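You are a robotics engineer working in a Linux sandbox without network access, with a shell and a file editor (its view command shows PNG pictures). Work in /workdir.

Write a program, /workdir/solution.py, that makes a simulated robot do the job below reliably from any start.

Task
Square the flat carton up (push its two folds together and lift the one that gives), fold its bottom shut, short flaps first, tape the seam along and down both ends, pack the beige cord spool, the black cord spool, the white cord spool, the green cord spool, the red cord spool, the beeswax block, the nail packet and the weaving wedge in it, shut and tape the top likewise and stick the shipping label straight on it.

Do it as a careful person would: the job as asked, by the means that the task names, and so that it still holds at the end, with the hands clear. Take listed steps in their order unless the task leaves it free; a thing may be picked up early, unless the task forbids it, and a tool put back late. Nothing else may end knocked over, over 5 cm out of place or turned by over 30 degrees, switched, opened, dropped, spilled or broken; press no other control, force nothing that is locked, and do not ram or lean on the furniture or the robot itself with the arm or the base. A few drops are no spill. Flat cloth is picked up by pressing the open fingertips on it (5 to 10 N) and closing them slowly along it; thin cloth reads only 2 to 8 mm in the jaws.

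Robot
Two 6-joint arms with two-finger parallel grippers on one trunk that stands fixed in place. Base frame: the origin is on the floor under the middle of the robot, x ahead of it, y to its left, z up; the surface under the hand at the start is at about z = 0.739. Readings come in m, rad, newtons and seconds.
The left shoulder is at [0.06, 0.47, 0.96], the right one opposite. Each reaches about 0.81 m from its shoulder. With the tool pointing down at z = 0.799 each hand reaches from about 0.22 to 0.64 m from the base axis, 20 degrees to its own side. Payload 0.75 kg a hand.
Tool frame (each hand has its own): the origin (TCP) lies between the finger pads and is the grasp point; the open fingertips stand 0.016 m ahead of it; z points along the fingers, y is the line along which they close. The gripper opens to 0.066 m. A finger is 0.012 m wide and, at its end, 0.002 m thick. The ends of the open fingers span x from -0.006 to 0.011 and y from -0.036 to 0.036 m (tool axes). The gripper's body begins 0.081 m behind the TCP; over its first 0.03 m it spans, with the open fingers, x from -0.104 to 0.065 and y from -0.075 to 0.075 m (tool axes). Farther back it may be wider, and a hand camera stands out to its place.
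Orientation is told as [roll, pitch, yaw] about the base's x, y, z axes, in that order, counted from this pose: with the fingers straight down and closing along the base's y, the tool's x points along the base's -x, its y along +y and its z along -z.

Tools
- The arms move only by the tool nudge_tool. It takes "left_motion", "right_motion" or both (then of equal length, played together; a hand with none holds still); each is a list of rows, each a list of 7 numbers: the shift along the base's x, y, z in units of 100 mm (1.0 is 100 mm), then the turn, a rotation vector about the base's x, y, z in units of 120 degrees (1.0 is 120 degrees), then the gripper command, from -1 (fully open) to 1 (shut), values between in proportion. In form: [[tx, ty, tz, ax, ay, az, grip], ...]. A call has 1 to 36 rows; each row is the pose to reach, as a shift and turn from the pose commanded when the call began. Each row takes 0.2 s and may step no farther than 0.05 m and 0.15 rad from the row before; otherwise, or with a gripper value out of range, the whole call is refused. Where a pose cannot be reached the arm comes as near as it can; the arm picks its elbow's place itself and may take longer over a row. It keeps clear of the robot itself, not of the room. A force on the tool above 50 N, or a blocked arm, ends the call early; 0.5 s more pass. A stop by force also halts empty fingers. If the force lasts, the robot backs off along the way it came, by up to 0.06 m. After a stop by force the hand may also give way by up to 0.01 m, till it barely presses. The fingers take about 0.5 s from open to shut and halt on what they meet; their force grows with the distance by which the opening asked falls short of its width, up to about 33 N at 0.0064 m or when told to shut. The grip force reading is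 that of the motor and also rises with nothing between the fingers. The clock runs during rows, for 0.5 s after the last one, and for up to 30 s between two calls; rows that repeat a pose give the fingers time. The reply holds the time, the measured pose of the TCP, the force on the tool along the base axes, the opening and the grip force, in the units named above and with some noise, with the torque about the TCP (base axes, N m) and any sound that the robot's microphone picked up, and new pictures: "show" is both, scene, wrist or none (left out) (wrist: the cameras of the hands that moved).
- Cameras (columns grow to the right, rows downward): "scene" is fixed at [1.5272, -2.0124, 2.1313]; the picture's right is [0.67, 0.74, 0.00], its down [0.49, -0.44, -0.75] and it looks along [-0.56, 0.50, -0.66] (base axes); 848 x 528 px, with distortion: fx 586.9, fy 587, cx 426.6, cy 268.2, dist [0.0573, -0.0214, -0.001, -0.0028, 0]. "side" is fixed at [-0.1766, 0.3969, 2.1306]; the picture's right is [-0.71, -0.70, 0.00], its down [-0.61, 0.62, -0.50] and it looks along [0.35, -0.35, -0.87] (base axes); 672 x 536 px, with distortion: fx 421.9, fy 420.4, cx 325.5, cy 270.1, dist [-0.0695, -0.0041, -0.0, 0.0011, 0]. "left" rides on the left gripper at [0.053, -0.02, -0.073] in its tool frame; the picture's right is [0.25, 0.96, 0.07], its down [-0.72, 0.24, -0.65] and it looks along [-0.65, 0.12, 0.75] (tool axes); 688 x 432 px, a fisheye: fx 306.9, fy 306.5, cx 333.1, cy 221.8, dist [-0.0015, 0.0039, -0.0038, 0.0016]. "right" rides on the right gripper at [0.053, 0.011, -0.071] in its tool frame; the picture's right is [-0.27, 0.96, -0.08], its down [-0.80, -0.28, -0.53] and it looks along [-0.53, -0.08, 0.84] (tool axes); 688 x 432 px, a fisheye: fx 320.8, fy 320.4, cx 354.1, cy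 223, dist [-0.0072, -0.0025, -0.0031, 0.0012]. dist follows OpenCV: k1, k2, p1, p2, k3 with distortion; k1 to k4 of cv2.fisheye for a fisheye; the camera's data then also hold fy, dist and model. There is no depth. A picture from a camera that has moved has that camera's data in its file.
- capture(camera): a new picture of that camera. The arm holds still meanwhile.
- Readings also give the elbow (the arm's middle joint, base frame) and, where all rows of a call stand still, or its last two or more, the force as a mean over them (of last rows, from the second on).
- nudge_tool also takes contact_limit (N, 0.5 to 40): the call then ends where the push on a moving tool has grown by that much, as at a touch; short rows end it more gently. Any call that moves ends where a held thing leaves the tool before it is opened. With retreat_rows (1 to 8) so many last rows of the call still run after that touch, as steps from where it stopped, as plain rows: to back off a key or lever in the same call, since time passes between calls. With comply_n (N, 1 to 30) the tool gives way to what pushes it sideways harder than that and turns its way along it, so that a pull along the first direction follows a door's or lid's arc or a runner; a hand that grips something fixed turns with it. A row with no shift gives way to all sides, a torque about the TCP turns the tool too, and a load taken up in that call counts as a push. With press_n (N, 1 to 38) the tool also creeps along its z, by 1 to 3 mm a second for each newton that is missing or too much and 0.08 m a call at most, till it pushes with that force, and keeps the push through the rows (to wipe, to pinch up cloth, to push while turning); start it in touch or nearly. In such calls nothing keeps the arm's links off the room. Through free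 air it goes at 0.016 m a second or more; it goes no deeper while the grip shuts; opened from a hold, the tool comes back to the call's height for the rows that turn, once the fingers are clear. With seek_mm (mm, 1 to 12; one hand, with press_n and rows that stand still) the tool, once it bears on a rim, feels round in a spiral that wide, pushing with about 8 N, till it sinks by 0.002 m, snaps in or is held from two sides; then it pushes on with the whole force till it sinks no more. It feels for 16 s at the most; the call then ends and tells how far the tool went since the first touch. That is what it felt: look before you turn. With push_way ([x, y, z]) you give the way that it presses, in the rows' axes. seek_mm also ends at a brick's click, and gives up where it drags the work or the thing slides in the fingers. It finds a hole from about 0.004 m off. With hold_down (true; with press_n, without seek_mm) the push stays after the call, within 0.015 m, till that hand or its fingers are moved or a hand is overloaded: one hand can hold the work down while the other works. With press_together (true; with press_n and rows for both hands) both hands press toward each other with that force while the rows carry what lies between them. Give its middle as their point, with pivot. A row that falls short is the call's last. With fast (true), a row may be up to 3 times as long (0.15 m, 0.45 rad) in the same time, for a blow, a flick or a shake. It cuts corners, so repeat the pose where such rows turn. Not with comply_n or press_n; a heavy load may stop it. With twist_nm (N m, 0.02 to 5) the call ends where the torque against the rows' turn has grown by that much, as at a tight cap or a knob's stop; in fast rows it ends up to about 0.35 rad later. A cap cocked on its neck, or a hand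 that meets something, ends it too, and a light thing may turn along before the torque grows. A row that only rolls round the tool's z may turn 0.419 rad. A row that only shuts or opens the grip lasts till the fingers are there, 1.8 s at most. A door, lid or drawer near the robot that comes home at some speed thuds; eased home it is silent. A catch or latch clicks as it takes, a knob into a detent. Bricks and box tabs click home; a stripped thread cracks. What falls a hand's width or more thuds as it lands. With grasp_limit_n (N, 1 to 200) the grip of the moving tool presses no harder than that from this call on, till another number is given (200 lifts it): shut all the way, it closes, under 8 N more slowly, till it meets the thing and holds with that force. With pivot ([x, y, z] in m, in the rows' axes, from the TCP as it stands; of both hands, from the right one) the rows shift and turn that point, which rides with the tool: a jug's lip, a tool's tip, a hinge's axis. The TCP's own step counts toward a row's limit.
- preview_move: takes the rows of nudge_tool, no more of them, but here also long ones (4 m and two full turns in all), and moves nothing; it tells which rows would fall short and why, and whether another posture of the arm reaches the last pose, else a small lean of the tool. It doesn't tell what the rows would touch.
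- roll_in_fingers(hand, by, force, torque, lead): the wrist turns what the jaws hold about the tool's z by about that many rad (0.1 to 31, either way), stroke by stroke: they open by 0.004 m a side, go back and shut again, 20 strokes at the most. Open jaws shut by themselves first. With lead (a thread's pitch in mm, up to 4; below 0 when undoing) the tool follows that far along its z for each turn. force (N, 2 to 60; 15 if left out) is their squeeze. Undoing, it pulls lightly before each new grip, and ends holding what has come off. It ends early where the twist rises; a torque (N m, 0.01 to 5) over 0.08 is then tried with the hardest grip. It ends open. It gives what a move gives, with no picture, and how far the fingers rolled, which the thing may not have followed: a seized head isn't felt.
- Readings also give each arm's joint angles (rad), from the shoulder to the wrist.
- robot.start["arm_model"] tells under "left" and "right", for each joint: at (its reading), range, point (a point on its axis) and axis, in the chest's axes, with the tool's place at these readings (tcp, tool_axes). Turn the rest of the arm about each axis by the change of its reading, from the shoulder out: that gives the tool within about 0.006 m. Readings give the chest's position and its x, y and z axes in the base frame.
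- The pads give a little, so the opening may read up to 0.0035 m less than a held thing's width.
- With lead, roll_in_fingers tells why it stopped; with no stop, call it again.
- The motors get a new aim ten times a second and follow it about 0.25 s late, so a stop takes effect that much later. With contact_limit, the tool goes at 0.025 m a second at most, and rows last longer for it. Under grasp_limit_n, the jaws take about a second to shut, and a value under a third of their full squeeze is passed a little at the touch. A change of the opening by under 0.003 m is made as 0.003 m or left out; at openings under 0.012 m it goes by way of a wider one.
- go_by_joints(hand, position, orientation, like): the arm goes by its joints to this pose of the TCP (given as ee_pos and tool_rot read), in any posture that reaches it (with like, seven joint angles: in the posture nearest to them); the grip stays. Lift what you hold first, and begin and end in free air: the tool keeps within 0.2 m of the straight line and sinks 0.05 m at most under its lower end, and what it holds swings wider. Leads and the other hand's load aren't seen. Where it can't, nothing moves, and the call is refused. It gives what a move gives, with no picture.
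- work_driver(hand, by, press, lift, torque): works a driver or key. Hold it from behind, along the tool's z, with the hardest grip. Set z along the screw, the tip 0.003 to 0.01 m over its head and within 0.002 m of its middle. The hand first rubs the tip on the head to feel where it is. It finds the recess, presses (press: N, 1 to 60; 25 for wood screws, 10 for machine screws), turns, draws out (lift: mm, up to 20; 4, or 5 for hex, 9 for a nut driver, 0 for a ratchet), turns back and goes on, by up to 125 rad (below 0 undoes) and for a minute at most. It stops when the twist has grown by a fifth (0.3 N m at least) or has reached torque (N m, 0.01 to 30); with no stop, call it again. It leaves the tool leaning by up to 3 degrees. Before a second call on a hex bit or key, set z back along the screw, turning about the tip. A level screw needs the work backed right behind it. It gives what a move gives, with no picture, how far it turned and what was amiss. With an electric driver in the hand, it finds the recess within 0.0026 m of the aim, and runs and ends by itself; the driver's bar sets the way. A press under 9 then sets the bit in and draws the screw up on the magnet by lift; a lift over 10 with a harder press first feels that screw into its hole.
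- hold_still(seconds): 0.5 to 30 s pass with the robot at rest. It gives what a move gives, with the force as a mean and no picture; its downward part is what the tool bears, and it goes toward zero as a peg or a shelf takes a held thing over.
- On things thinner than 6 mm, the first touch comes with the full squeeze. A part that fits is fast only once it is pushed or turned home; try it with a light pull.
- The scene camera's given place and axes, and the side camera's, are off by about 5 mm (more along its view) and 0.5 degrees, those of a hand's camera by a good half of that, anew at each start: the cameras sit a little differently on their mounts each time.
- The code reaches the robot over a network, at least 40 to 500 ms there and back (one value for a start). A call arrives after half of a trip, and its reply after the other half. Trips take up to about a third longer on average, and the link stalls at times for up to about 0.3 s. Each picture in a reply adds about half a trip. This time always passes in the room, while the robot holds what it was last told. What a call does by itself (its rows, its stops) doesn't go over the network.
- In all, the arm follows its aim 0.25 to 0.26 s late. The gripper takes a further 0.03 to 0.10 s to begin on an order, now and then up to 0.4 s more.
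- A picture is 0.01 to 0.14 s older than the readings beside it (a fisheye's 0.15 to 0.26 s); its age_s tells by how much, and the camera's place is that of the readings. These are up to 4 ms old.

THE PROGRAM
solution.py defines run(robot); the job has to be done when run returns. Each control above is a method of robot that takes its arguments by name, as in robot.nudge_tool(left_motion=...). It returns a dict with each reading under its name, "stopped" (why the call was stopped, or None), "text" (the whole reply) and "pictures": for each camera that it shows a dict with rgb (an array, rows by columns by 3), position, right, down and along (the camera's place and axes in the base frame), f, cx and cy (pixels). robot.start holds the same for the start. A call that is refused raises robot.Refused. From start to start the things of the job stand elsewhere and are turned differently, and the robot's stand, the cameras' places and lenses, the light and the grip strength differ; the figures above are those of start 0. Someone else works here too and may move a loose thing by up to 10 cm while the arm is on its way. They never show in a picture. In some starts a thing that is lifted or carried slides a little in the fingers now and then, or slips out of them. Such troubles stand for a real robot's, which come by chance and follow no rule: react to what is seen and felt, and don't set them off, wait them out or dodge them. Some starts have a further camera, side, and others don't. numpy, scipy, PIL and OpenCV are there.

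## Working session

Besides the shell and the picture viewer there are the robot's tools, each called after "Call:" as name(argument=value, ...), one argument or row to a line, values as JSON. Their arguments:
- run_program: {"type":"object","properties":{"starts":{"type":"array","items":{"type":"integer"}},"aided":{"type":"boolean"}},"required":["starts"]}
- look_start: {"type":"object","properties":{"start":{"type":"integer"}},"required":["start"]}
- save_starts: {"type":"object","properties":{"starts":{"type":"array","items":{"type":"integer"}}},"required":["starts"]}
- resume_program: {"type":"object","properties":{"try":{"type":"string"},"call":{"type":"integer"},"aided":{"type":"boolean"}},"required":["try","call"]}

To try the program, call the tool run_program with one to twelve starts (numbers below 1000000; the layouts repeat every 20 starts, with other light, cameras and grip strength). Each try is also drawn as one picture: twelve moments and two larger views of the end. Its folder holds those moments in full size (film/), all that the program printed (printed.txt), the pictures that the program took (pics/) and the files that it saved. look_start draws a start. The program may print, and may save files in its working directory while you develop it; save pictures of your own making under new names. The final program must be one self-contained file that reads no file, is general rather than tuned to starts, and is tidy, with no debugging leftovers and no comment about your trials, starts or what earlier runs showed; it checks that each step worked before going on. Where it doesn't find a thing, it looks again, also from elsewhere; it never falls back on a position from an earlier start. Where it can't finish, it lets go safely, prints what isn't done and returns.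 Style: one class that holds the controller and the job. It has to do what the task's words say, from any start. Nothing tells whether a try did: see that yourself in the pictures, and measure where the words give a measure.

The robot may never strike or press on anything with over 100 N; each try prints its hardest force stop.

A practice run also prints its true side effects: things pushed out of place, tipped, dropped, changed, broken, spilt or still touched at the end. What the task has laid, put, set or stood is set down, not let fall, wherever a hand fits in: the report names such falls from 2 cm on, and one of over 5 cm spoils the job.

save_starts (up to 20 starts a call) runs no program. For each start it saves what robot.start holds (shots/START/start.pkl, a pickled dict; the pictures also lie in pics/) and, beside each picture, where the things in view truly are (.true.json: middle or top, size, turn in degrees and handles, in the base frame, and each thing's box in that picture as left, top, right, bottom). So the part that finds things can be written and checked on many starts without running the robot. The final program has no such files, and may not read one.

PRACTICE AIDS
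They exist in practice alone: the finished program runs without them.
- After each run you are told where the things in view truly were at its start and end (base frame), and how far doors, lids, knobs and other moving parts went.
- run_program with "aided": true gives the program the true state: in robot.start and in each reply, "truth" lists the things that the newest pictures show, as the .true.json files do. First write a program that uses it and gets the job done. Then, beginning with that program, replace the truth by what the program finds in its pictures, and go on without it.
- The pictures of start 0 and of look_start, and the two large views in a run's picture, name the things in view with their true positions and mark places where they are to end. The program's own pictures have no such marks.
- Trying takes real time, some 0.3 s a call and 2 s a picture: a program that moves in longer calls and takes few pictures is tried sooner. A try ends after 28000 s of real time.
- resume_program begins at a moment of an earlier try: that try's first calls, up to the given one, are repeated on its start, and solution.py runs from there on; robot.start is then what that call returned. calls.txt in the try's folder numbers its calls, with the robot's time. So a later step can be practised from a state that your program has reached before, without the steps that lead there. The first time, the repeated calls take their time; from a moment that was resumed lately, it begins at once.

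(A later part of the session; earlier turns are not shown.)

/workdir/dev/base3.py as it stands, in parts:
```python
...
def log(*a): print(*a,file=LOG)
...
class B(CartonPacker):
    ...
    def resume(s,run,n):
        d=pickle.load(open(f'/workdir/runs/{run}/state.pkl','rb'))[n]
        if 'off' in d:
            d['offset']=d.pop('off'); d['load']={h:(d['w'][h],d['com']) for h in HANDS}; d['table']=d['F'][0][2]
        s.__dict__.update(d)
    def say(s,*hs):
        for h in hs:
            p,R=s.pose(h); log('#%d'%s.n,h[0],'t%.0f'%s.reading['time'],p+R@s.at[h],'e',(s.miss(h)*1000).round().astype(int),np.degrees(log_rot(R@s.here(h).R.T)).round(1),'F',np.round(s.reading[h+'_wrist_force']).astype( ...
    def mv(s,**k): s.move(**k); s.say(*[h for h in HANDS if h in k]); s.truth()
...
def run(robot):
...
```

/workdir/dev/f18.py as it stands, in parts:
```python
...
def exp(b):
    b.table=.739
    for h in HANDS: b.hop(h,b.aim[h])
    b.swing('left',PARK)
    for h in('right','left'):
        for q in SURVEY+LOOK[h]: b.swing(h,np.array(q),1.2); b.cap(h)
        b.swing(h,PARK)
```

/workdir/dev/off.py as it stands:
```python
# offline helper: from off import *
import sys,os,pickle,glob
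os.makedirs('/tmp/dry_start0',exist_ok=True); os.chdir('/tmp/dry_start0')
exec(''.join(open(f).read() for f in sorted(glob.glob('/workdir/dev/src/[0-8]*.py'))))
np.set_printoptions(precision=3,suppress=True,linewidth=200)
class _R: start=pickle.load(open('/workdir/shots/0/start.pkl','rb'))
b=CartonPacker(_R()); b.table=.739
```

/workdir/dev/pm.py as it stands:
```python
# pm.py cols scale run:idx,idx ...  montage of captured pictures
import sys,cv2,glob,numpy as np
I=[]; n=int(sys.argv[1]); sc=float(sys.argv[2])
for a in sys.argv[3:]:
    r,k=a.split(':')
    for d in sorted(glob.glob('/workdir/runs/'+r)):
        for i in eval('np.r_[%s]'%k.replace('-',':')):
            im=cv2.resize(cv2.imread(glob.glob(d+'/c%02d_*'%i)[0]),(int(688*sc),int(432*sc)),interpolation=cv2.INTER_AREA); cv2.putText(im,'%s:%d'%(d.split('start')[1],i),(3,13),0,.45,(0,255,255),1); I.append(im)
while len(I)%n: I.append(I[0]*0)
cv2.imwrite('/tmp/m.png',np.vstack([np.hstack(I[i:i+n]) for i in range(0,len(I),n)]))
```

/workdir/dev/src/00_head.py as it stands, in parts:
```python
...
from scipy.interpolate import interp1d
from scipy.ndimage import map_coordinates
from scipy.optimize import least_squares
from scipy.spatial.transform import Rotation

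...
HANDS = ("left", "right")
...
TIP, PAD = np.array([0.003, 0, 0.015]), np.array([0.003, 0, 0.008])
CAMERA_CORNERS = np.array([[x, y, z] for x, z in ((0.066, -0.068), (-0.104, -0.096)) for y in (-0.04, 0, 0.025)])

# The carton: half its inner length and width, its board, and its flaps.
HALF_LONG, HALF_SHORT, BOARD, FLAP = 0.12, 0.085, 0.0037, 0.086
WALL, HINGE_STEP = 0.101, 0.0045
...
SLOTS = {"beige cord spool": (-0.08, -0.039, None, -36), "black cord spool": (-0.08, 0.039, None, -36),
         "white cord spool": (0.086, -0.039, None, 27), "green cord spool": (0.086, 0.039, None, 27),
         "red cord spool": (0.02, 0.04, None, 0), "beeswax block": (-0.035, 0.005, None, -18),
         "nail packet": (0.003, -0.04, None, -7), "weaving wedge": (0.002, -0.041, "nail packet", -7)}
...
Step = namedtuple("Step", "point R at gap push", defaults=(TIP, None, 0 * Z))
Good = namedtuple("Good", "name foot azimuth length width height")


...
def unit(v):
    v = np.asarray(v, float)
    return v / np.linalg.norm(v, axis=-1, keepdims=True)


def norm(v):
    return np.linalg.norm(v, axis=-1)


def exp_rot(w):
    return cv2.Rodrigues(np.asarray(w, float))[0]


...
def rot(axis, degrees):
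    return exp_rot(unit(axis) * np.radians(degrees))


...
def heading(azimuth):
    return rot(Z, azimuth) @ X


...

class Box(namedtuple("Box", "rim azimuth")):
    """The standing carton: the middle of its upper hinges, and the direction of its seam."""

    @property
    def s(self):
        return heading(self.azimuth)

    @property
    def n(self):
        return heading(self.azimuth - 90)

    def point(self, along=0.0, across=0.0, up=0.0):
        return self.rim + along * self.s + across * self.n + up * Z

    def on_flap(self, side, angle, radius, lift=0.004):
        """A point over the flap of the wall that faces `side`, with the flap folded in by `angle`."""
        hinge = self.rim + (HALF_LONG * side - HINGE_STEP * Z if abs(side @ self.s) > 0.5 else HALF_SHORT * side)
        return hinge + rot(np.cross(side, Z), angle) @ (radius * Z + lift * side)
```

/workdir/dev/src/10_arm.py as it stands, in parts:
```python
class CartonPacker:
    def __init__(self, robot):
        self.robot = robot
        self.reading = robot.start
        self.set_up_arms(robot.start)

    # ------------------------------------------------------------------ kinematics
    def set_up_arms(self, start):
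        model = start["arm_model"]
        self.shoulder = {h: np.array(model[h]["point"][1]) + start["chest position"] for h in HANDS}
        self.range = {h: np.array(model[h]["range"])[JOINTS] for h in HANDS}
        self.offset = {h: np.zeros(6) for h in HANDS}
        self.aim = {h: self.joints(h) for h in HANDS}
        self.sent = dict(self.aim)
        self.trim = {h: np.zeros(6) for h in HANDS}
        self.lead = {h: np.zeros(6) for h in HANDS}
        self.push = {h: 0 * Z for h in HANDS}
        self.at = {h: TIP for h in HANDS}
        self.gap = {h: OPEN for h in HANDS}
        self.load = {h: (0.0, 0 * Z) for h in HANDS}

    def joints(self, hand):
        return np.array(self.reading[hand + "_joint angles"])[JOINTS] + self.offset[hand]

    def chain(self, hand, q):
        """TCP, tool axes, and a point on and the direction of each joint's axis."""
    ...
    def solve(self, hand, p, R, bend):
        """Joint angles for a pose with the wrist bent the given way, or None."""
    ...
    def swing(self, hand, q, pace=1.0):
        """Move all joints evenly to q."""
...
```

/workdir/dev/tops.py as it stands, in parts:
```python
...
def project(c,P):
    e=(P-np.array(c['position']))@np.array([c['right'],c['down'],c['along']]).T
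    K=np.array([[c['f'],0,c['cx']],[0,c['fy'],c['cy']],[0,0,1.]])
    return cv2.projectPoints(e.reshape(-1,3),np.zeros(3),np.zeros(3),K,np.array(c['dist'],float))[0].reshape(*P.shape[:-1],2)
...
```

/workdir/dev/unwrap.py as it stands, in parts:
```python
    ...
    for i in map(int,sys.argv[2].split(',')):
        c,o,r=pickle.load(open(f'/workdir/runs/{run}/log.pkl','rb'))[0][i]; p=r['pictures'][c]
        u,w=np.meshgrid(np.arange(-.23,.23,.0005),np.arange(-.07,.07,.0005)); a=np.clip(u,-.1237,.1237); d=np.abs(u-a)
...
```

View /tmp/m.png

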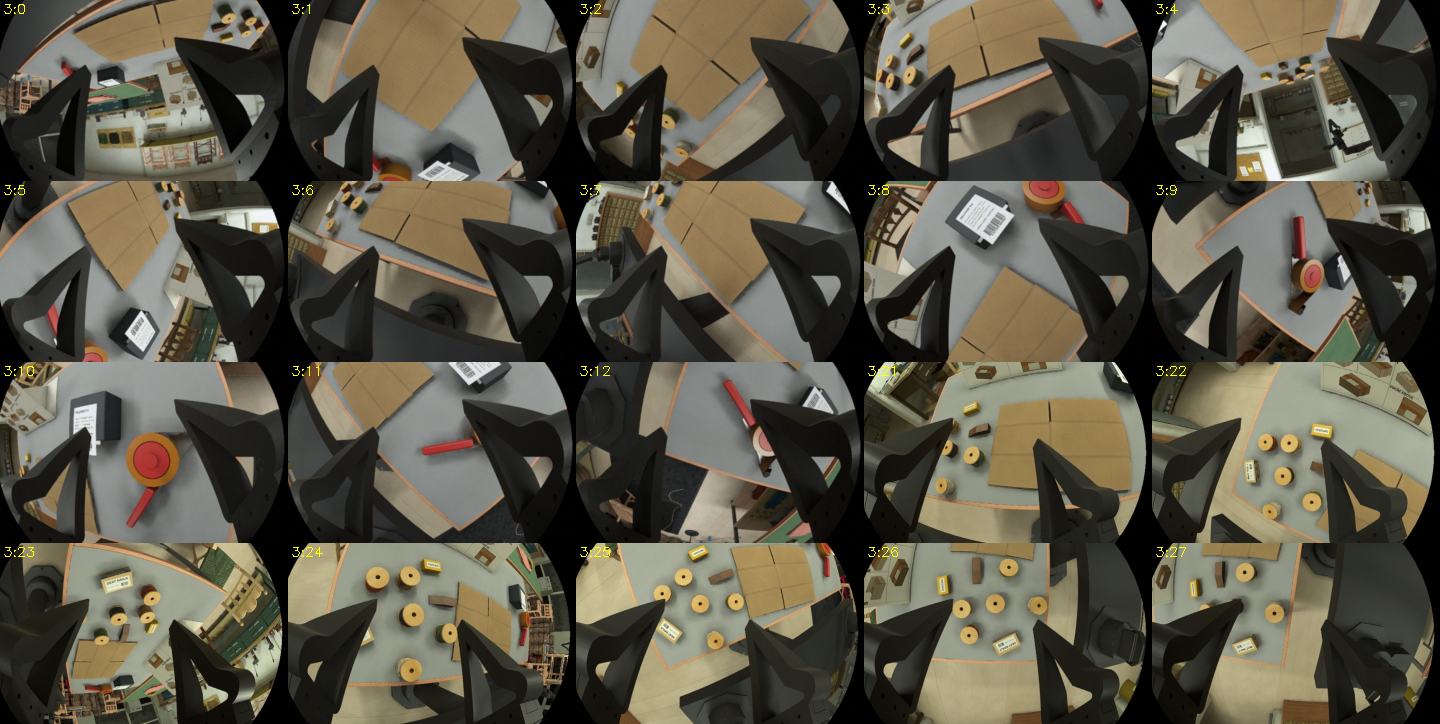

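```bash
cd /workdir && python3 - <<'P'
f='dev/src/00_head.py'; s=open(f).read()
s=s.replace('''Good = namedtuple(''','''View = namedtuple("View", "hand q eye axes lens colour")
Good = namedtuple(''')
s=s.replace('''# The carton: half''','''# Joint angles, the same for either arm, from which the hand's camera looks at the things.
PARK = (0, -0.3, 1.9, 0, 1.3, 0)
CARTON_LOOKS = [(1.63, 0.85, 0.61, -0.66, 1.8, 1.69), (0.69, 0.86, 0.61, 0.43, 1.59, 1.48), (1.08, 0.81, 0.66, -0.33, 1.56, -1.35),
                (1.57, 0.82, 0.93, -0.97, 1.62, -1.33), (0.36, 0.25, 1.78, 0.76, 0.99, -1.6), (0.08, 0.01, 2.22, 1.13, 1.18, -0.35),
                (1.42, 0.04, 2.22, 1.7, -0.72, 1.99), (0.39, 0.11, 2.06, -1.91, -0.74, -1.19)]

# The carton: half''')
s=s.replace('''class Box(''','''def warmth(colour):
    return (colour[..., 0] - colour[..., 2]) / (colour[..., 0] + colour[..., 2] + 20)


def redness(colour):
    return (colour @ [1, -2, 1]) / (colour.sum(-1) + 30)


def whiteness(colour):
    return colour.min(-1) / 255


def sample(image, pixels):
    """The picture's values between its pixels; NaN outside of it."""
    found = cv2.remap(image, pixels.reshape(-1, pixels.shape[-2], 2).astype(np.float32), None, cv2.INTER_LINEAR,
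                      borderValue=[np.nan] * 4)
    return found.reshape(pixels.shape[:-1] + image.shape[2:])


def through_lens(lens, rays):
    """The fisheye's pixels for rays in the camera's axes."""
    radius = norm(rays[..., :2]) + 1e-9
    angle = np.arctan2(radius, rays[..., 2])
    scale = angle * np.polyval([*lens["dist"][::-1], 1], np.minimum(angle, 1.4) ** 2) / radius
    return rays[..., :2] * scale[..., None] * [lens["f"], lens["fy"]] + [lens["cx"], lens["cy"]]


def outlines(polygons, count=32):
    """Points round each of the polygons."""
    polygons = np.asarray(polygons, float)
    corner, share = np.divmod((np.arange(count) + 0.5) * polygons.shape[1] / count, 1)
    corner = corner.astype(int)
    return polygons[:, corner - 1] * (1 - share[:, None]) + polygons[:, corner] * share[:, None]


def carton_faces(corner, upper, lower):
    """Both faces of the walls and flaps about the middle of the upper hinges, by the walls' angle and the flaps' angles."""
    across = HALF_SHORT * heading(corner)
    corners = [HALF_LONG * X - across, HALF_LONG * X + across, across - HALF_LONG * X, -across - HALF_LONG * X]
    faces = []
    for k, (a, b) in enumerate(zip(corners, corners[1:] + corners)):
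        along, step = unit(b - a), HINGE_STEP * (k % 2 == 0)
        out = np.array([along[1], -along[0], 0])
        panels = [(a - step * Z, b - step * Z, (2 * step - WALL) * Z, out)]
        for hinge, up, angle in ((-step * Z, Z, upper[k]), ((step - WALL) * Z, -Z, lower[k])):
            cos, sin = np.cos(np.radians(angle)), np.sin(np.radians(angle))
            panels.append((a + hinge + 0.0033 * along, b + hinge - 0.0033 * along, FLAP * (cos * up - sin * out), cos * out + sin * up))
        faces += [np.array([p, q, q + way, p + way]) + depth * normal for p, q, way, normal in panels for depth in (0, BOARD)]
    return outlines(faces)


class Box(''')
s=s.replace("from scipy.ndimage import map_coordinates\nfrom scipy.optimize import least_squares\n","")
s=s.replace("        self.set_up_arms(robot.start)\n","        self.mount = {h: np.zeros(6) for h in HANDS}\n        self.set_up_arms(robot.start)\n")
open(f,'w').write(s)
P
cat > dev/src/20_vision.py <<'P'
    # ------------------------------------------------------------------ seeing

    def view(self, hand):
        """A picture of the hand's camera, with NaN where the fingers or the lens's rim hide the room."""
        lens = dict(self.robot.capture(camera=hand)["pictures"][hand])
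        q = self.joints(hand) - self.offset[hand]
        p, R = self.chain(hand, q)[:2]
        eye, axes = (lens["position"] - p) @ R, R.T @ np.array([lens["right"], lens["down"], lens["along"]]).T
        colour = cv2.GaussianBlur(np.float32(lens.pop("rgb")), (0, 0), 0.7)
        rows, columns = colour.shape[:2]
        shown = cv2.circle(np.zeros((rows, columns), np.uint8), (int(lens["cx"]), int(lens["cy"])), int(0.48 * columns), 1, -1)
        for side in (1, -1):
            finger = (FINGER + self.reading[hand + "_finger_gap"] / 2 * Y) * [1, side, 1]
            edges = outlines(list(product(finger, finger)), 24).reshape(-1, 3)
            cv2.fillConvexPoly(shown, cv2.convexHull(np.int32(through_lens(lens, (np.r_[finger, edges] - eye) @ axes))), 0)
        colour[cv2.erode(shown, np.ones((13, 13))) == 0] = np.nan
        return View(hand, q, eye, axes, lens, colour)

    def look(self, hand, postures):
        views = []
        for q in postures:
            self.swing(hand, np.array(q, float), 1.2)
            views.append(self.view(hand))
        return views

    def camera(self, view):
        p, R = self.chain(view.hand, view.q + self.offset[view.hand])[:2]
        return p + R @ (view.eye + self.mount[view.hand][:3]), R @ exp_rot(self.mount[view.hand][3:]) @ view.axes

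    def project(self, view, points):
        eye, axes = self.camera(view)
        return through_lens(view.lens, (points - eye) @ axes)

    def edges(self, image, pixels, reach):
        """Which points of the outlines lie on their silhouette, its normals there, and how far out the picture falls off."""
        inside = np.zeros(image.shape, np.float32)
        for outline in np.int32(16 * pixels):
            cv2.fillPoly(inside, [outline], 1, shift=4)
        normals = unit((np.roll(pixels, 1, 1) - np.roll(pixels, -1, 1))[..., ::-1] * [1, -1] + 1e-9)
        facing = sample(inside, pixels - 2 * normals) - sample(inside, pixels + 2 * normals) + 0 * sample(image, pixels)
        used = np.abs(facing) > 0.8
        normals = normals[used] * np.sign(facing[used])[:, None]
        if not used.any():
            return used, normals, np.zeros(0)
        steps = np.linspace(-reach, reach, 41)
        inner, outer = (sample(image, pixels[used][:, None] + normals[:, None] * (steps + side * max(1, reach / 15))[:, None])
                        for side in (-1, 1))
        fall = np.nan_to_num(inner - outer) * (1 - 0.3 * (steps / reach) ** 2)
        return used, normals, np.where(fall.max(1) > 0.04, steps[fall.argmax(1)], np.inf)

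    def fit(self, views, feature, shape, guess, spread, reach):
        """The numbers with which shape's silhouette matches the views, and the share of the silhouette that matches."""
        guess, spread = np.array(guess, float), np.array(spread, float)
        images = [np.float32(feature(view.colour)) for view in views]
        x = np.zeros(len(guess))
        for window in np.r_[np.geomspace(reach, 4, int(3 * np.log(reach)) - 1), 4]:
            drawn = []
            for change in np.r_[1e-3 * np.eye(len(x)), [0 * x]]:
                points = shape(guess + spread * (x + change))
                drawn.append([self.project(view, points) for view in views])
            slopes, misses = [], []
            for image, pixels in zip(images, np.swapaxes(drawn, 0, 1)):
                used, normals, miss = self.edges(image, pixels[-1], window)
                slopes.append(((pixels[:-1, used] - pixels[-1, used]) * normals).sum(-1).T / 1e-3)
                misses.append(miss)
            slopes, misses = np.concatenate(slopes), np.minimum(np.concatenate(misses), 1e6)
            step = 0 * x
            for scale in (1, 0.5, 0.3):
                weighted = slopes.T / (1 + ((misses - slopes @ step) / (scale * window)) ** 2) / (4 + 0.5 * window) ** 2
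                step = np.linalg.solve(weighted @ slopes + np.eye(len(x)), weighted @ misses - x)
            x += step
        shape(guess + spread * x)
        return guess + spread * x, np.sum(np.abs(misses) < 3) / (len(misses) + 10)

    def lying_carton(self, x, y, z, yaw, opening):
        """The carton on its front wall, whose middle is at x and y, opened by an angle."""
        R = rot(Z, yaw) @ np.array([Y, Z, X]).T
        faces = carton_faces(180 - opening, [0] * 4, [0] * 4) + HALF_SHORT * heading(180 - opening) + [0, BOARD, WALL / 2]
        return faces @ R.T + [x, y, z]

    def calibrate(self, views):
        """Find the flat carton, and with it the table's height and what the joints and cameras are off by."""
        def shape(x):
            for hand, errors in zip(HANDS, x[4:].reshape(2, 12)):
                self.offset[hand], self.mount[hand] = errors[:6], errors[6:]
            return self.lying_carton(*x[:4], 2)

        spread = np.r_[0.1, 0.1, 0.01, 20, np.tile(np.repeat([0.025, 0.06, 0.004, 0.005], 3), 2)]
        found, match = self.fit(views, warmth, shape, np.r_[0.44, 0.1, 0.739, 0, np.zeros(24)], spread, 80)
        self.table = found[2]
        return found[:4], match

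P
python3 - <<'P'
f='/workdir/dev/src/00_head.py'; s=open(f).read()
s=s.replace("CAMERA_CORNERS =","""FINGER = np.array([[x, y, z] for xs, ys, z in (((-0.002, 0.008), (0, 0.003), 0.015), ((-0.03, 0.026), (0.008, 0.04), -0.05),
                                               ((-0.035, 0.026), (0.006, 0.05), -0.085)) for x in xs for y in ys])
CAMERA_CORNERS =""")
open(f,'w').write(s)
P
cat > dev/vv.py <<'P'
# offline views: from vv import *; b,V,T=load('063_start0')
import sys,time,json; sys.path.insert(0,'/workdir/dev')
from off import *
def load(run,cal=True):
    st=int(run.split('start')[1]); L=pickle.load(open(f'/workdir/runs/{run}/log.pkl','rb'))[0]
    class R: start=pickle.load(open(f'/workdir/shots/{st%20}/start.pkl','rb'))
    b=CartonPacker(R()); b.st=st; V=[]; T={}; b.TT=[]
    for c,o,r in L:
        b.reading=o; b.robot.capture=lambda camera:r; V.append(b.view(c) if c in HANDS else None); t={t['name']:t for t in r.get('truth') or []}; T.update(t); b.TT.append(t)
    b.rgb=[r['pictures'][c]['rgb'] for c,o,r in L]
    if cal:
        if run<'064': C=pickle.load(open('/workdir/dev/calib2.pkl','rb'))[st]
        else: S=pickle.load(open(f'/workdir/runs/{run}/state.pkl','rb')); C=S[max(S)]
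        b.offset,b.mount,b.table=C['offset'],C['mount'],C['table']
    return b,V,T
def show(b,V,idx,P=None,cols=4,sc=.5,crop=None):
    I=[]
    for i in idx:
        im=b.rgb[i][...,::-1].copy(); im[np.isnan(V[i].colour[...,0]),0]|=96
        if crop is not None:
            c=b.project(V[i],np.array(crop[0])); M=np.array([[sc,0,crop[1]/2-sc*c[0]],[0,sc,crop[1]/2-sc*c[1]]]); im=cv2.warpAffine(im,M,(crop[1],crop[1]),flags=cv2.INTER_CUBIC)
        else: M=np.array([[sc,0,0],[0,sc,0]]); im=cv2.resize(im,None,fx=sc,fy=sc,interpolation=cv2.INTER_AREA)
        if P is not None:
            for u,v in (b.project(V[i],P).reshape(-1,2)*sc+M[:,2]).round().astype(int):
                if 0<=u<im.shape[1] and 0<=v<im.shape[0]: im[v,u]=(0,255,0)
        cv2.putText(im,'%d:%d'%(b.st,i),(3,13),0,.45,(0,255,255),1); I.append(im)
    if cols: tile(I,cols)
    return I
def tile(I,cols):
    I=list(I)
    while len(I)%cols: I.append(I[0]*0)
    cv2.imwrite('/tmp/m.png',np.vstack([np.hstack(I[i:i+cols]) for i in range(0,len(I),cols)]))
STARTS=[0,1,2,3,4,6,7,8,11,12]
P
cat > /tmp/c.py <<'P'
import sys; sys.path.insert(0,'/workdir/dev')
from vv import *
C={}
for st in STARTS:
    b,V,T=load(f'063_start{st}',0); t=time.time(); f,m=b.calibrate(V[:8]+V[13:21])
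    c=np.array(T['flat carton']['centre']); v=c-T['flat carton back wall']['pivot']; c[2]=T['flat carton']['foot_top_z'][0]
    print(st,((f[:3]-c)*1000).round(1),(f[3]-np.degrees(np.arctan2(-v[0],v[1]))).round(1),m.round(2),'%.0fs'%(time.time()-t),*[(np.r_[b.offset[h],b.mount[h][:3]]*1000).round().astype(int) for h in HANDS])
    C[st]=dict(offset=b.offset,mount=b.mount,table=b.table,flat=f)
    if st==8: show(b,V,[0,2,5,7,13,15,17,19],b.lying_carton(*f,2))
pickle.dump(C,open('/workdir/dev/calib2.pkl','wb'))
P
python3 /tmp/c.py
```

```text
Traceback (most recent call last):
  File "/tmp/c.py", line 5, in <module>
    b,V,T=load(f'063_start{st}',0); t=time.time(); f,m=b.calibrate(V[:8]+V[13:21])
                                                       ~~~~~~~~~~~^^^^^^^^^^^^^^^^
  File "<string>", line 453, in calibrate
  File "<string>", line 423, in fit
  File "<string>", line 449, in shape
AttributeError: 'CartonPacker' object has no attribute 'mount'
```

View /tmp/m.png

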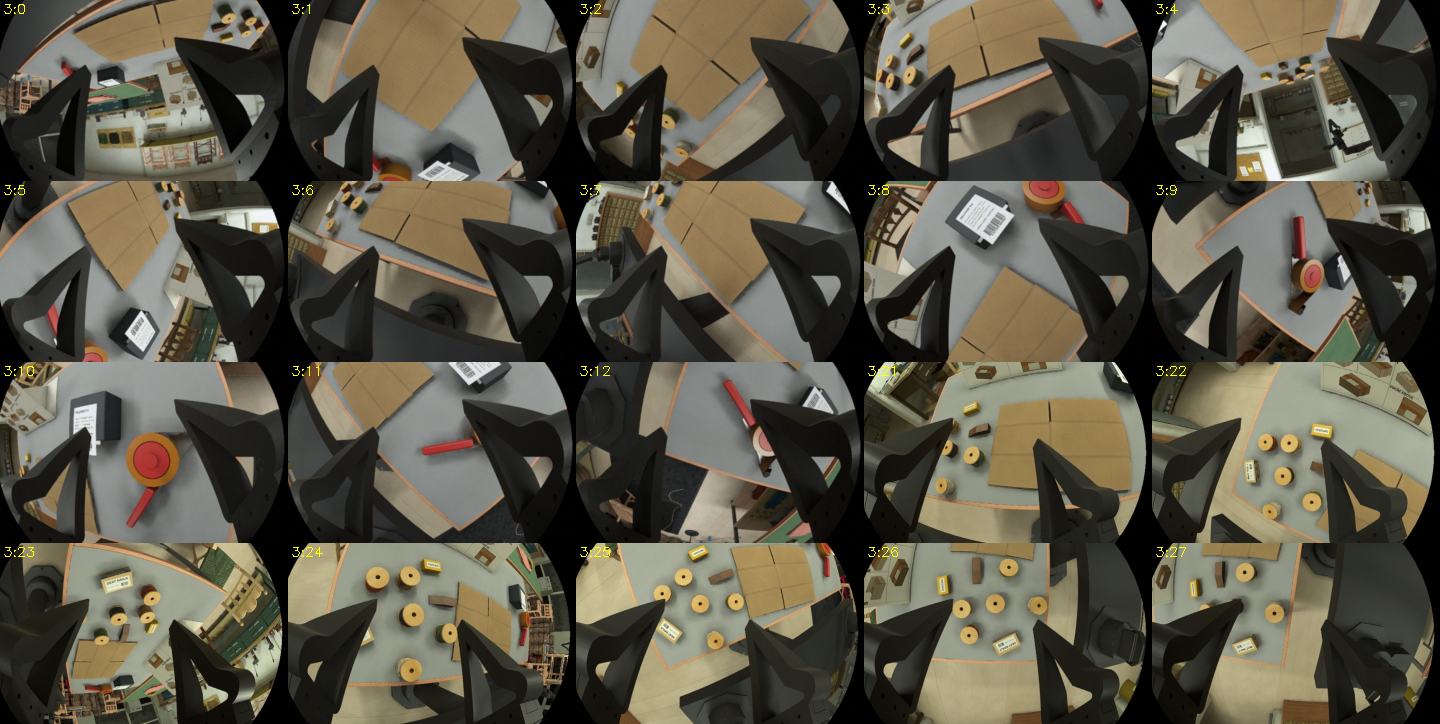

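```bash
cd /workdir && rm -f /tmp/m.png; sed -i 's/^        self.offset = {h: np.zeros(6) for h in HANDS}/&\n        self.mount = {h: np.zeros(6) for h in HANDS}/' dev/src/10_arm.py; sed -i '3i import os; os.path.exists("/tmp/m.png") and os.remove("/tmp/m.png")' dev/vv.py; python3 /tmp/c.py
```

```text
0 [-3.9 -3.4 -0.6] -0.5 0.98 1s [ -4   3  -5  36  13 -72   0   2   0] [-28   0  -4  52  57 -63  -2   1   2]
1 [ 4.7 -5.4 -1.9] -0.8 0.9 1s [  8  13 -13  15 -28   1   0   1   1] [-19   0   7  15   0 -36   0  -1   0]
2 [ 0.6 -1.2 -3.2] 0.3 0.87 1s [-15  12  -6  42 -11  -2  -1   1   4] [ -1  12  -3  10 -19 -47   1  -3   3]
3 [-6.3 -2.5  1. ] -1.0 0.96 1s [  59    6    0 -136   -6    4    3    2    2] [-9  3  2 12 38 25 -5 -2  4]
4 [ 0.2  1.3 -0.6] 0.3 0.94 1s [-13   3  -5  30   7 -12  -3   1   3] [  3   9  -6  27 -34 -11  -6   0   4]
6 [-2.4  3.5 -0.5] 0.5 0.95 1s [  2   6   0 -35  26   9   1  -1   0] [ 21   7   3 -18 -44  17  -1  -2   3]
7 [  9.6 -10.6  -1.7] -1.3 0.9 1s [ 37  11 -10 -47 -79  38   1   3   1] [-17  13  -4 -10  -4 -52  -2  -5   4]
8 [-5.6 -3.3 -1.4] 0.4 0.87 1s [ 16   6   3 -19 -12 -26   1   3  -1] [ 32  23 -12 -75   9  -9  -3  -1   5]
11 [ -7.  -11.5  -7.6] -1.5 0.72 1s [  5   3   4  66 -25  36  -7   7   4] [ -2  24   4 -21  39  -1  -1  -5   2]
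12 [-3.5 -0.2  0.3] 0.3 0.98 1s [-25   1  -5  61  43   6  -3   4   2] [ 16   2   1 -22  -8   1   4  -2   1]
```

View /tmp/m.png

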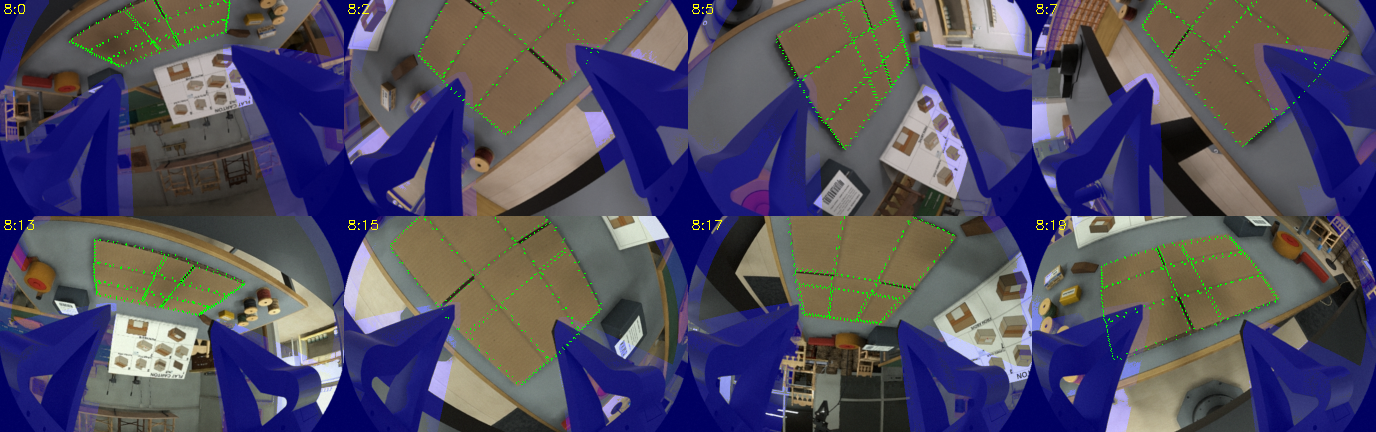

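```bash
cd /workdir && python3 - <<'P'
f='dev/src/20_vision.py'; s=open(f).read()
s=s.replace('''        lens = dict(''','''        self.reading = self.robot.hold_still(seconds=0.6)
        lens = dict(''')
s=s.replace('''    def edges(''','''    def from_above(self, views, xs, ys, z):
        """A level grid of points 2 mm apart, and each view's colours at them."""
        points = np.stack(np.meshgrid(np.arange(*xs, GRID), np.arange(*ys, GRID), [z], indexing="ij"), -1)[:, :, 0]
        return points, np.array([sample(view.colour, self.project(view, points)) for view in views])

    def edges(''')
open(f,'w').write(s)
f='dev/src/00_head.py'; s=open(f).read()
s=s.replace("PARK =","GRID = 0.002\nPARK ="); open(f,'w').write(s)
f='dev/vv.py'; s=open(f).read()
s=s.replace("b.reading=o;","b.reading=o; b.robot.hold_still=lambda seconds:o;"); open(f,'w').write(s)
P
cat > /tmp/c2.py <<'P'
import sys; sys.path.insert(0,'/workdir/dev')
from vv import *
import warnings; warnings.simplefilter('ignore')
I=[]
for st in STARTS:
    b,V,T=load(f'063_start{st}')
    P,C=b.from_above(V[21:28],(.22,.76),(.14,.62),b.table+.038)
    I.append(np.uint8(np.nan_to_num(np.nanmedian(C,0)))[::-1,::-1,::-1])
    print(st,*[(np.array(T[n]['size'])*1000).astype(int) for n in ('red cord spool','beeswax block','nail packet','weaving wedge','red tape gun','shipping label','label feeder')])
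tile(I,5)
P
python3 /tmp/c2.py
```

```text
0 [54 54 45] [56 33 24] [72 43 31] [94 29 20] [307 125  58] [ 76 114   0] [120 118  75]
1 [54 54 40] [58 35 25] [78 47 31] [93 29 19] [307 125  58] [ 76 114   0] [120 118  75]
2 [52 52 44] [64 39 23] [73 44 32] [93 29 19] [307 125  58] [ 76 114   0] [120 118  75]
3 [54 54 41] [61 36 23] [78 47 32] [85 26 21] [307 125  58] [ 76 114   0] [120 118  75]
4 [48 48 45] [64 38 24] [79 47 28] [97 30 20] [307 125  58] [ 76 114   0] [120 118  75]
6 [52 52 45] [59 35 24] [71 43 31] [91 28 21] [307 125  58] [ 76 114   0] [120 118  75]
7 [54 54 44] [58 35 22] [79 47 28] [87 27 20] [307 125  58] [ 76 114   0] [120 118  75]
8 [48 48 44] [61 37 25] [74 44 30] [92 29 19] [307 125  58] [ 76 114   0] [120 118  75]
11 [52 52 39] [59 35 24] [72 43 31] [90 28 21] [307 125  58] [ 76 114   0] [120 118  75]
12 [48 48 41] [57 34 22] [81 48 30] [90 28 20] [307 125  58] [ 76 114   0] [120 118  75]
```

View /tmp/m.png

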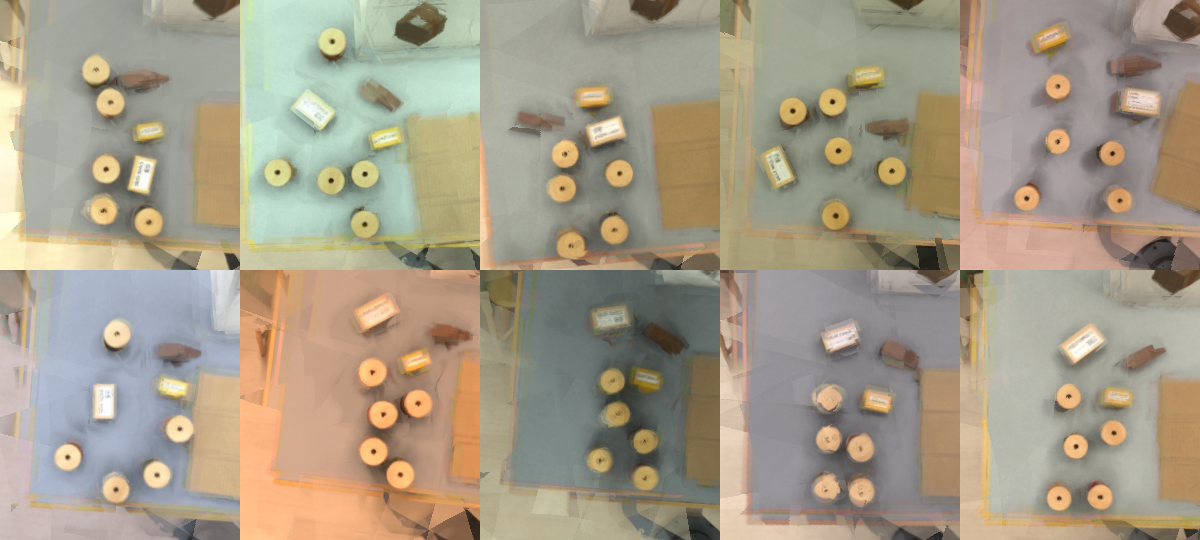

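```bash
cd /workdir && cat > /tmp/c2.py <<'P'
import sys; sys.path.insert(0,'/workdir/dev')
from vv import *
import warnings; warnings.simplefilter('ignore')
A={}; K={}; g=np.arange(-.07,.07,.001); U=np.stack(np.meshgrid(g,g,[0]),-1)[:,:,0]
for st in STARTS:
    b,V,T=load(f'063_start{st}')
    for n in list(SLOTS)+['shipping label','red tape gun']:
        t=T[n]; c=np.r_[t['centre'][:2],t['foot_top_z'][1]]; W=V[21:28] if n in SLOTS else V[8:13]
        if 'gun' in n: c=np.array(t['handles'][0])+.015*Z
        if 'wedge' in n: c[2]-=.005
        tb=[np.nanmedian(np.log(x+8),(0,1)) for x in b.from_above(W,(.27,.7),(.2,.55) if n in SLOTS else (-.55,-.2),b.table)[1]]
        L=np.nanmedian([np.log(sample(v.colour,b.project(v,c+U@rot(Z,t['yaw']).T))+8)-m for v,m in zip(W,tb)],0); A.setdefault(n.split()[-1],[]).append(L)
        if 'spool' in n:
            S=[]
            for v,m in zip(W,tb):
                d=unit(b.camera(v)[0]-c)
                if d[2]<.9: S.append(np.log(sample(v.colour,b.project(v,np.r_[c[:2],b.table]+np.array([.021*rot(Z,a)@unit(d*[1,1,0])+.013*Z for a in(-25,0,25)])))+8)-m)
            K.setdefault(n,[]).append(np.nanmedian(S,(0,1)) if S else np.full(3,np.nan))
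for n in K: print(n,np.nanmean(K[n],0).round(2),np.nanstd(K[n],0).round(2),np.isnan(K[n]).sum()//3)
I=[]
for n,L in A.items():
    M=np.nanmean(L,0); I.append(cv2.resize(np.uint8(np.clip(np.exp(M)*128-8,0,255))[...,::-1],None,fx=1.5,fy=1.5))
    for u,v in {'spool':[(0,0),(14,0),(33,0)],'block':[(0,5),(0,14),(0,24)],'packet':[(0,14),(0,20),(0,28)],'wedge':[(0,0),(0,20)],'label':[(0,0),(48,0)],'gun':[(0,0)]}[n]: print(n,u,v,M[70+v,70+u].round(2),np.nanstd(np.array(L)[:,70+v,70+u],0).round(2))
tile(I,6); print(T['red tape gun'],T['label feeder'])
P
python3 /tmp/c2.py
```

```text
beige cord spool [-0.29 -0.49 -0.7 ] [0.28 0.31 0.34] 0
black cord spool [-0.86 -0.93 -0.99] [0.56 0.53 0.46] 0
white cord spool [-0.09 -0.16 -0.24] [0.15 0.17 0.2 ] 0
green cord spool [-0.69 -0.64 -0.83] [0.3  0.26 0.32] 0
red cord spool [-0.46 -0.93 -1.07] [0.32 0.44 0.41] 0
spool 0 0 [-0.04 -0.25 -0.64] [0.46 0.54 0.68]
spool 14 0 [ 0.3   0.13 -0.16] [0.19 0.2  0.21]
spool 33 0 [-0.12 -0.14 -0.17] [0.21 0.2  0.2 ]
block 0 5 [ 0.26  0.2  -0.  ] [0.12 0.12 0.26]
block 0 14 [ 0.14  0.04 -0.32] [0.2  0.17 0.33]
block 0 24 [-0.18 -0.27 -0.6 ] [0.21 0.3  0.65]
packet 0 14 [0.27 0.18 0.05] [0.1  0.09 0.18]
packet 0 20 [ 0.09  0.01 -0.07] [0.2  0.2  0.22]
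packet 0 28 [-0.18 -0.2  -0.23] [0.32 0.31 0.29]
wedge 0 0 [-0.29 -0.53 -0.67] [0.21 0.23 0.27]
wedge 0 20 [-0.25 -0.29 -0.31] [0.23 0.28 0.35]
label 0 0 [0.43 0.47 0.47] [0.12 0.13 0.14]
label 48 0 [-0.41 -0.35 -0.3 ] [0.33 0.31 0.3 ]
gun 0 0 [ 0.13 -0.71 -0.76] [0.09 0.15 0.18]
{'name': 'red tape gun', 'centre': [0.417, -0.414, 0.759], 'size': [0.307, 0.125, 0.058], 'yaw': 9.0, 'tilt': 0, 'foot_top_z': [0.73, 0.788], 'handles': [[0.327, -0.446, 0.759]]} {'name': 'label feeder', 'centre': [0.592, -0.303, 0.768], 'size': [0.12, 0.118, 0.075], 'yaw': -91.0, 'tilt': 0, 'foot_top_z': [0.73, 0.805]}
```

View /tmp/m.png

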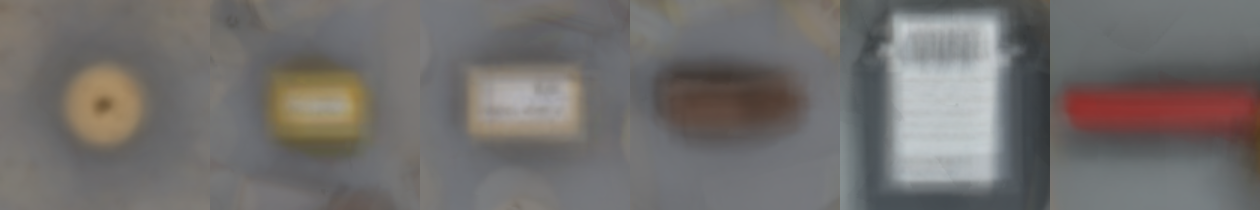

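```bash
cd /workdir && python3 - <<'P'
f='dev/src/00_head.py'; s=open(f).read()
s=s.replace('''Good = namedtuple("Good", "name foot azimuth length width height")
''','''Thing = namedtuple("Thing", "kind foot azimuth match")

# How things look from above: their size, the size of a patch in the middle, and the colours of both (log ratios to the table's).
Look = namedtuple("Look", "length width height colour patch patch_colour", defaults=((0, 0), (0, 0, 0)))
LOOKS = {"spool": Look(0.052, 0.052, 0.043, (0.45, 0.22, -0.25), (0.01, 0.01), (-0.8, -0.9, -1.0)),
         "block": Look(0.06, 0.036, 0.024, (0.25, 0.05, -0.9), (0.042, 0.018), (0.35, 0.35, 0.3)),
         "packet": Look(0.076, 0.045, 0.03, (0.35, 0.18, -0.1), (0.062, 0.032), (0.35, 0.33, 0.3)),
         "wedge": Look(0.091, 0.028, 0.015, (-0.35, -0.65, -0.85)),
         "handle": Look(0.126, 0.025, 0.04, (0.15, -0.8, -0.85)),
         "label": Look(0.114, 0.076, 0.075, (0.5, 0.5, 0.5))}
''')
s=s.replace('''def outlines(''','''def template(kind, azimuth):
    """A thing's look on the grid of the views from above, and how much each cell counts."""
    look = LOOKS[kind]
    cells = GRID * np.arange(-40, 41)
    local = np.abs(np.stack(np.meshgrid(cells, cells, indexing="ij"), -1) @ rot(Z, azimuth)[:2, :2])
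    body, patch = (norm(local) - size[0] / 2 if kind == "spool" else (local - np.array(size) / 2).max(-1)
                   for size in (look[:2], look.patch))
    picture = np.where(patch[..., None] < 0, look.patch_colour, np.where(body[..., None] < 0, look.colour, -0.15))
    return cv2.GaussianBlur(np.float32(picture @ HUES), (0, 0), 0.8), np.float32(body < 0.01)


def outlines(''')
s=s.replace("GRID = 0.002\n","GRID, HUES = 0.002, np.array([[1, 0, -1], [0, 0.6, 0], [0.8, -1.6, 0.8]]).T\n")
open(f,'w').write(s)
f='dev/src/20_vision.py'; s=open(f).read()
a=s.index('    def from_above'); e=s.index('    def edges')
s=s[:a]+'''    def from_above(self, views, area, height):
        """A level grid of points, and the colours against the table's that most of the views show there."""
        xs, ys = (np.arange(low - 0.08, high + 0.08, GRID) for low, high in area)
        points = np.stack(np.meshgrid(xs, ys, [self.table + height], indexing="ij"), -1)[:, :, 0]
        colours = np.ma.masked_invalid([np.log(sample(view.colour, self.project(view, points)) + 8) for view in views])
        colours -= np.ma.median(colours[:, 40:-40:4, 40:-40:4].reshape(len(views), -1, 3), 1)[:, None, None]
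        return points[40:-40, 40:-40], np.float32(np.ma.median(colours, 0).filled(0) @ HUES)

    def spot(self, views, kind, area, count=1):
        """The places in an area that look most like a kind of thing."""
        points, picture = self.from_above(views, area, LOOKS[kind].height)
        azimuths = [0] if kind == "spool" else range(-90, 90, 5)
        matches = np.nan_to_num([cv2.matchTemplate(picture, look, cv2.TM_CCOEFF_NORMED, mask=mask)
                                 for look, mask in (template(kind, azimuth) for azimuth in azimuths)], posinf=0, neginf=0)
        things = []
        for _ in range(count):
            turn, row, column = np.unravel_index(matches.argmax(), matches.shape)
            things.append(Thing(kind, points[row, column] - LOOKS[kind].height * Z, azimuths[turn], matches[turn, row, column]))
            matches[:, norm(points - points[row, column]) < 0.04] = 0
        return things

'''+s[e:]
open(f,'w').write(s)
P
cat > /tmp/c2.py <<'P'
import sys; sys.path.insert(0,'/workdir/dev')
from vv import *
CC=pickle.load(open('/workdir/dev/calib2.pkl','rb'))
for st in STARTS:
    b,V,T=load(f'063_start{st}'); f=CC[st]['flat']; c=np.array(T['flat carton']['centre']); v=c-T['flat carton back wall']['pivot']; R=rot(Z,f[3]-np.degrees(np.arctan2(-v[0],v[1]))); o=[]; t0=time.time()
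    for k in LOOKS:
        tr=[(f[:3]+R@(np.array(t['handles'][0] if k=='handle' else t['centre'])-c),t['yaw']+90*(k=='label')) for n,t in T.items() if n.endswith('gun' if k=='handle' else k)]
        F=b.spot(V[8:13],k,((.25,.75),(-.55,-.18)),2) if k in('handle','label') else b.spot(V[21:28],k,((.25,.73),(.16,.6)),len(tr)+1)
        o.append('%s %.2f/%.2f e%d %s|'%(k[:2],F[-2].match,F[-1].match,max(min(norm((x.foot-t[0])[:2]) for t in tr) for x in F[:-1])*1000,'' if k=='spool' else '%d'%((F[0].azimuth-tr[0][1]+90)%180-90)))
    print(st,*o,'%.0fs'%(time.time()-t0))
P
python3 /tmp/c2.py
```

```text
0 sp 0.59/0.56 e2 | bl 0.91/0.48 e1 1| pa 0.88/0.42 e3 -2| we 0.65/0.48 e7 -2| ha 0.88/0.57 e1 -2| la 0.86/0.55 e2 -2| 5s
1 sp 0.60/0.44 e3 | bl 0.90/0.48 e0 1| pa 0.76/0.40 e2 1| we 0.84/0.53 e4 0| ha 0.89/0.60 e4 -3| la 0.87/0.51 e1 1| 5s
2 sp 0.69/0.49 e4 | bl 0.73/0.47 e1 2| pa 0.84/0.42 e2 -1| we 0.84/0.47 e1 3| ha 0.90/0.60 e6 0| la 0.88/0.48 e7 0| 5s
3 sp 0.69/0.46 e4 | bl 0.69/0.51 e5 -2| pa 0.85/0.39 e3 -2| we 0.78/0.54 e4 -1| ha 0.88/0.58 e7 2| la 0.88/0.50 e6 1| 5s
4 sp 0.83/0.44 e4 | bl 0.56/0.43 e2 -1| pa 0.75/0.43 e2 -2| we 0.66/0.52 e11 4| ha 0.89/0.52 e5 1| la 0.88/0.51 e6 2| 5s
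6 sp 0.65/0.52 e3 | bl 0.75/0.54 e3 -2| pa 0.85/0.45 e1 1| we 0.67/0.47 e10 6| ha 0.87/0.57 e6 3| la 0.78/0.63 e4 1| 5s
7 sp 0.48/0.43 e82 | bl 0.84/0.47 e5 -1| pa 0.64/0.44 e3 1| we 0.68/0.51 e14 5| ha 0.84/0.57 e7 1| la 0.89/0.49 e3 1| 5s
8 sp 0.76/0.54 e6 | bl 0.77/0.44 e4 -1| pa 0.76/0.42 e3 1| we 0.78/0.49 e6 -3| ha 0.78/0.51 e5 -1| la 0.91/0.50 e4 -1| 5s
11 sp 0.70/0.55 e4 | bl 0.73/0.43 e4 0| pa 0.71/0.42 e0 -1| we 0.72/0.48 e5 -8| ha 0.86/0.52 e16 4| la 0.91/0.49 e13 -1| 5s
12 sp 0.77/0.58 e3 | bl 0.85/0.43 e2 2| pa 0.65/0.38 e4 -1| we 0.85/0.50 e7 -3| ha 0.90/0.59 e6 1| la 0.85/0.54 e3 1| 5s
```

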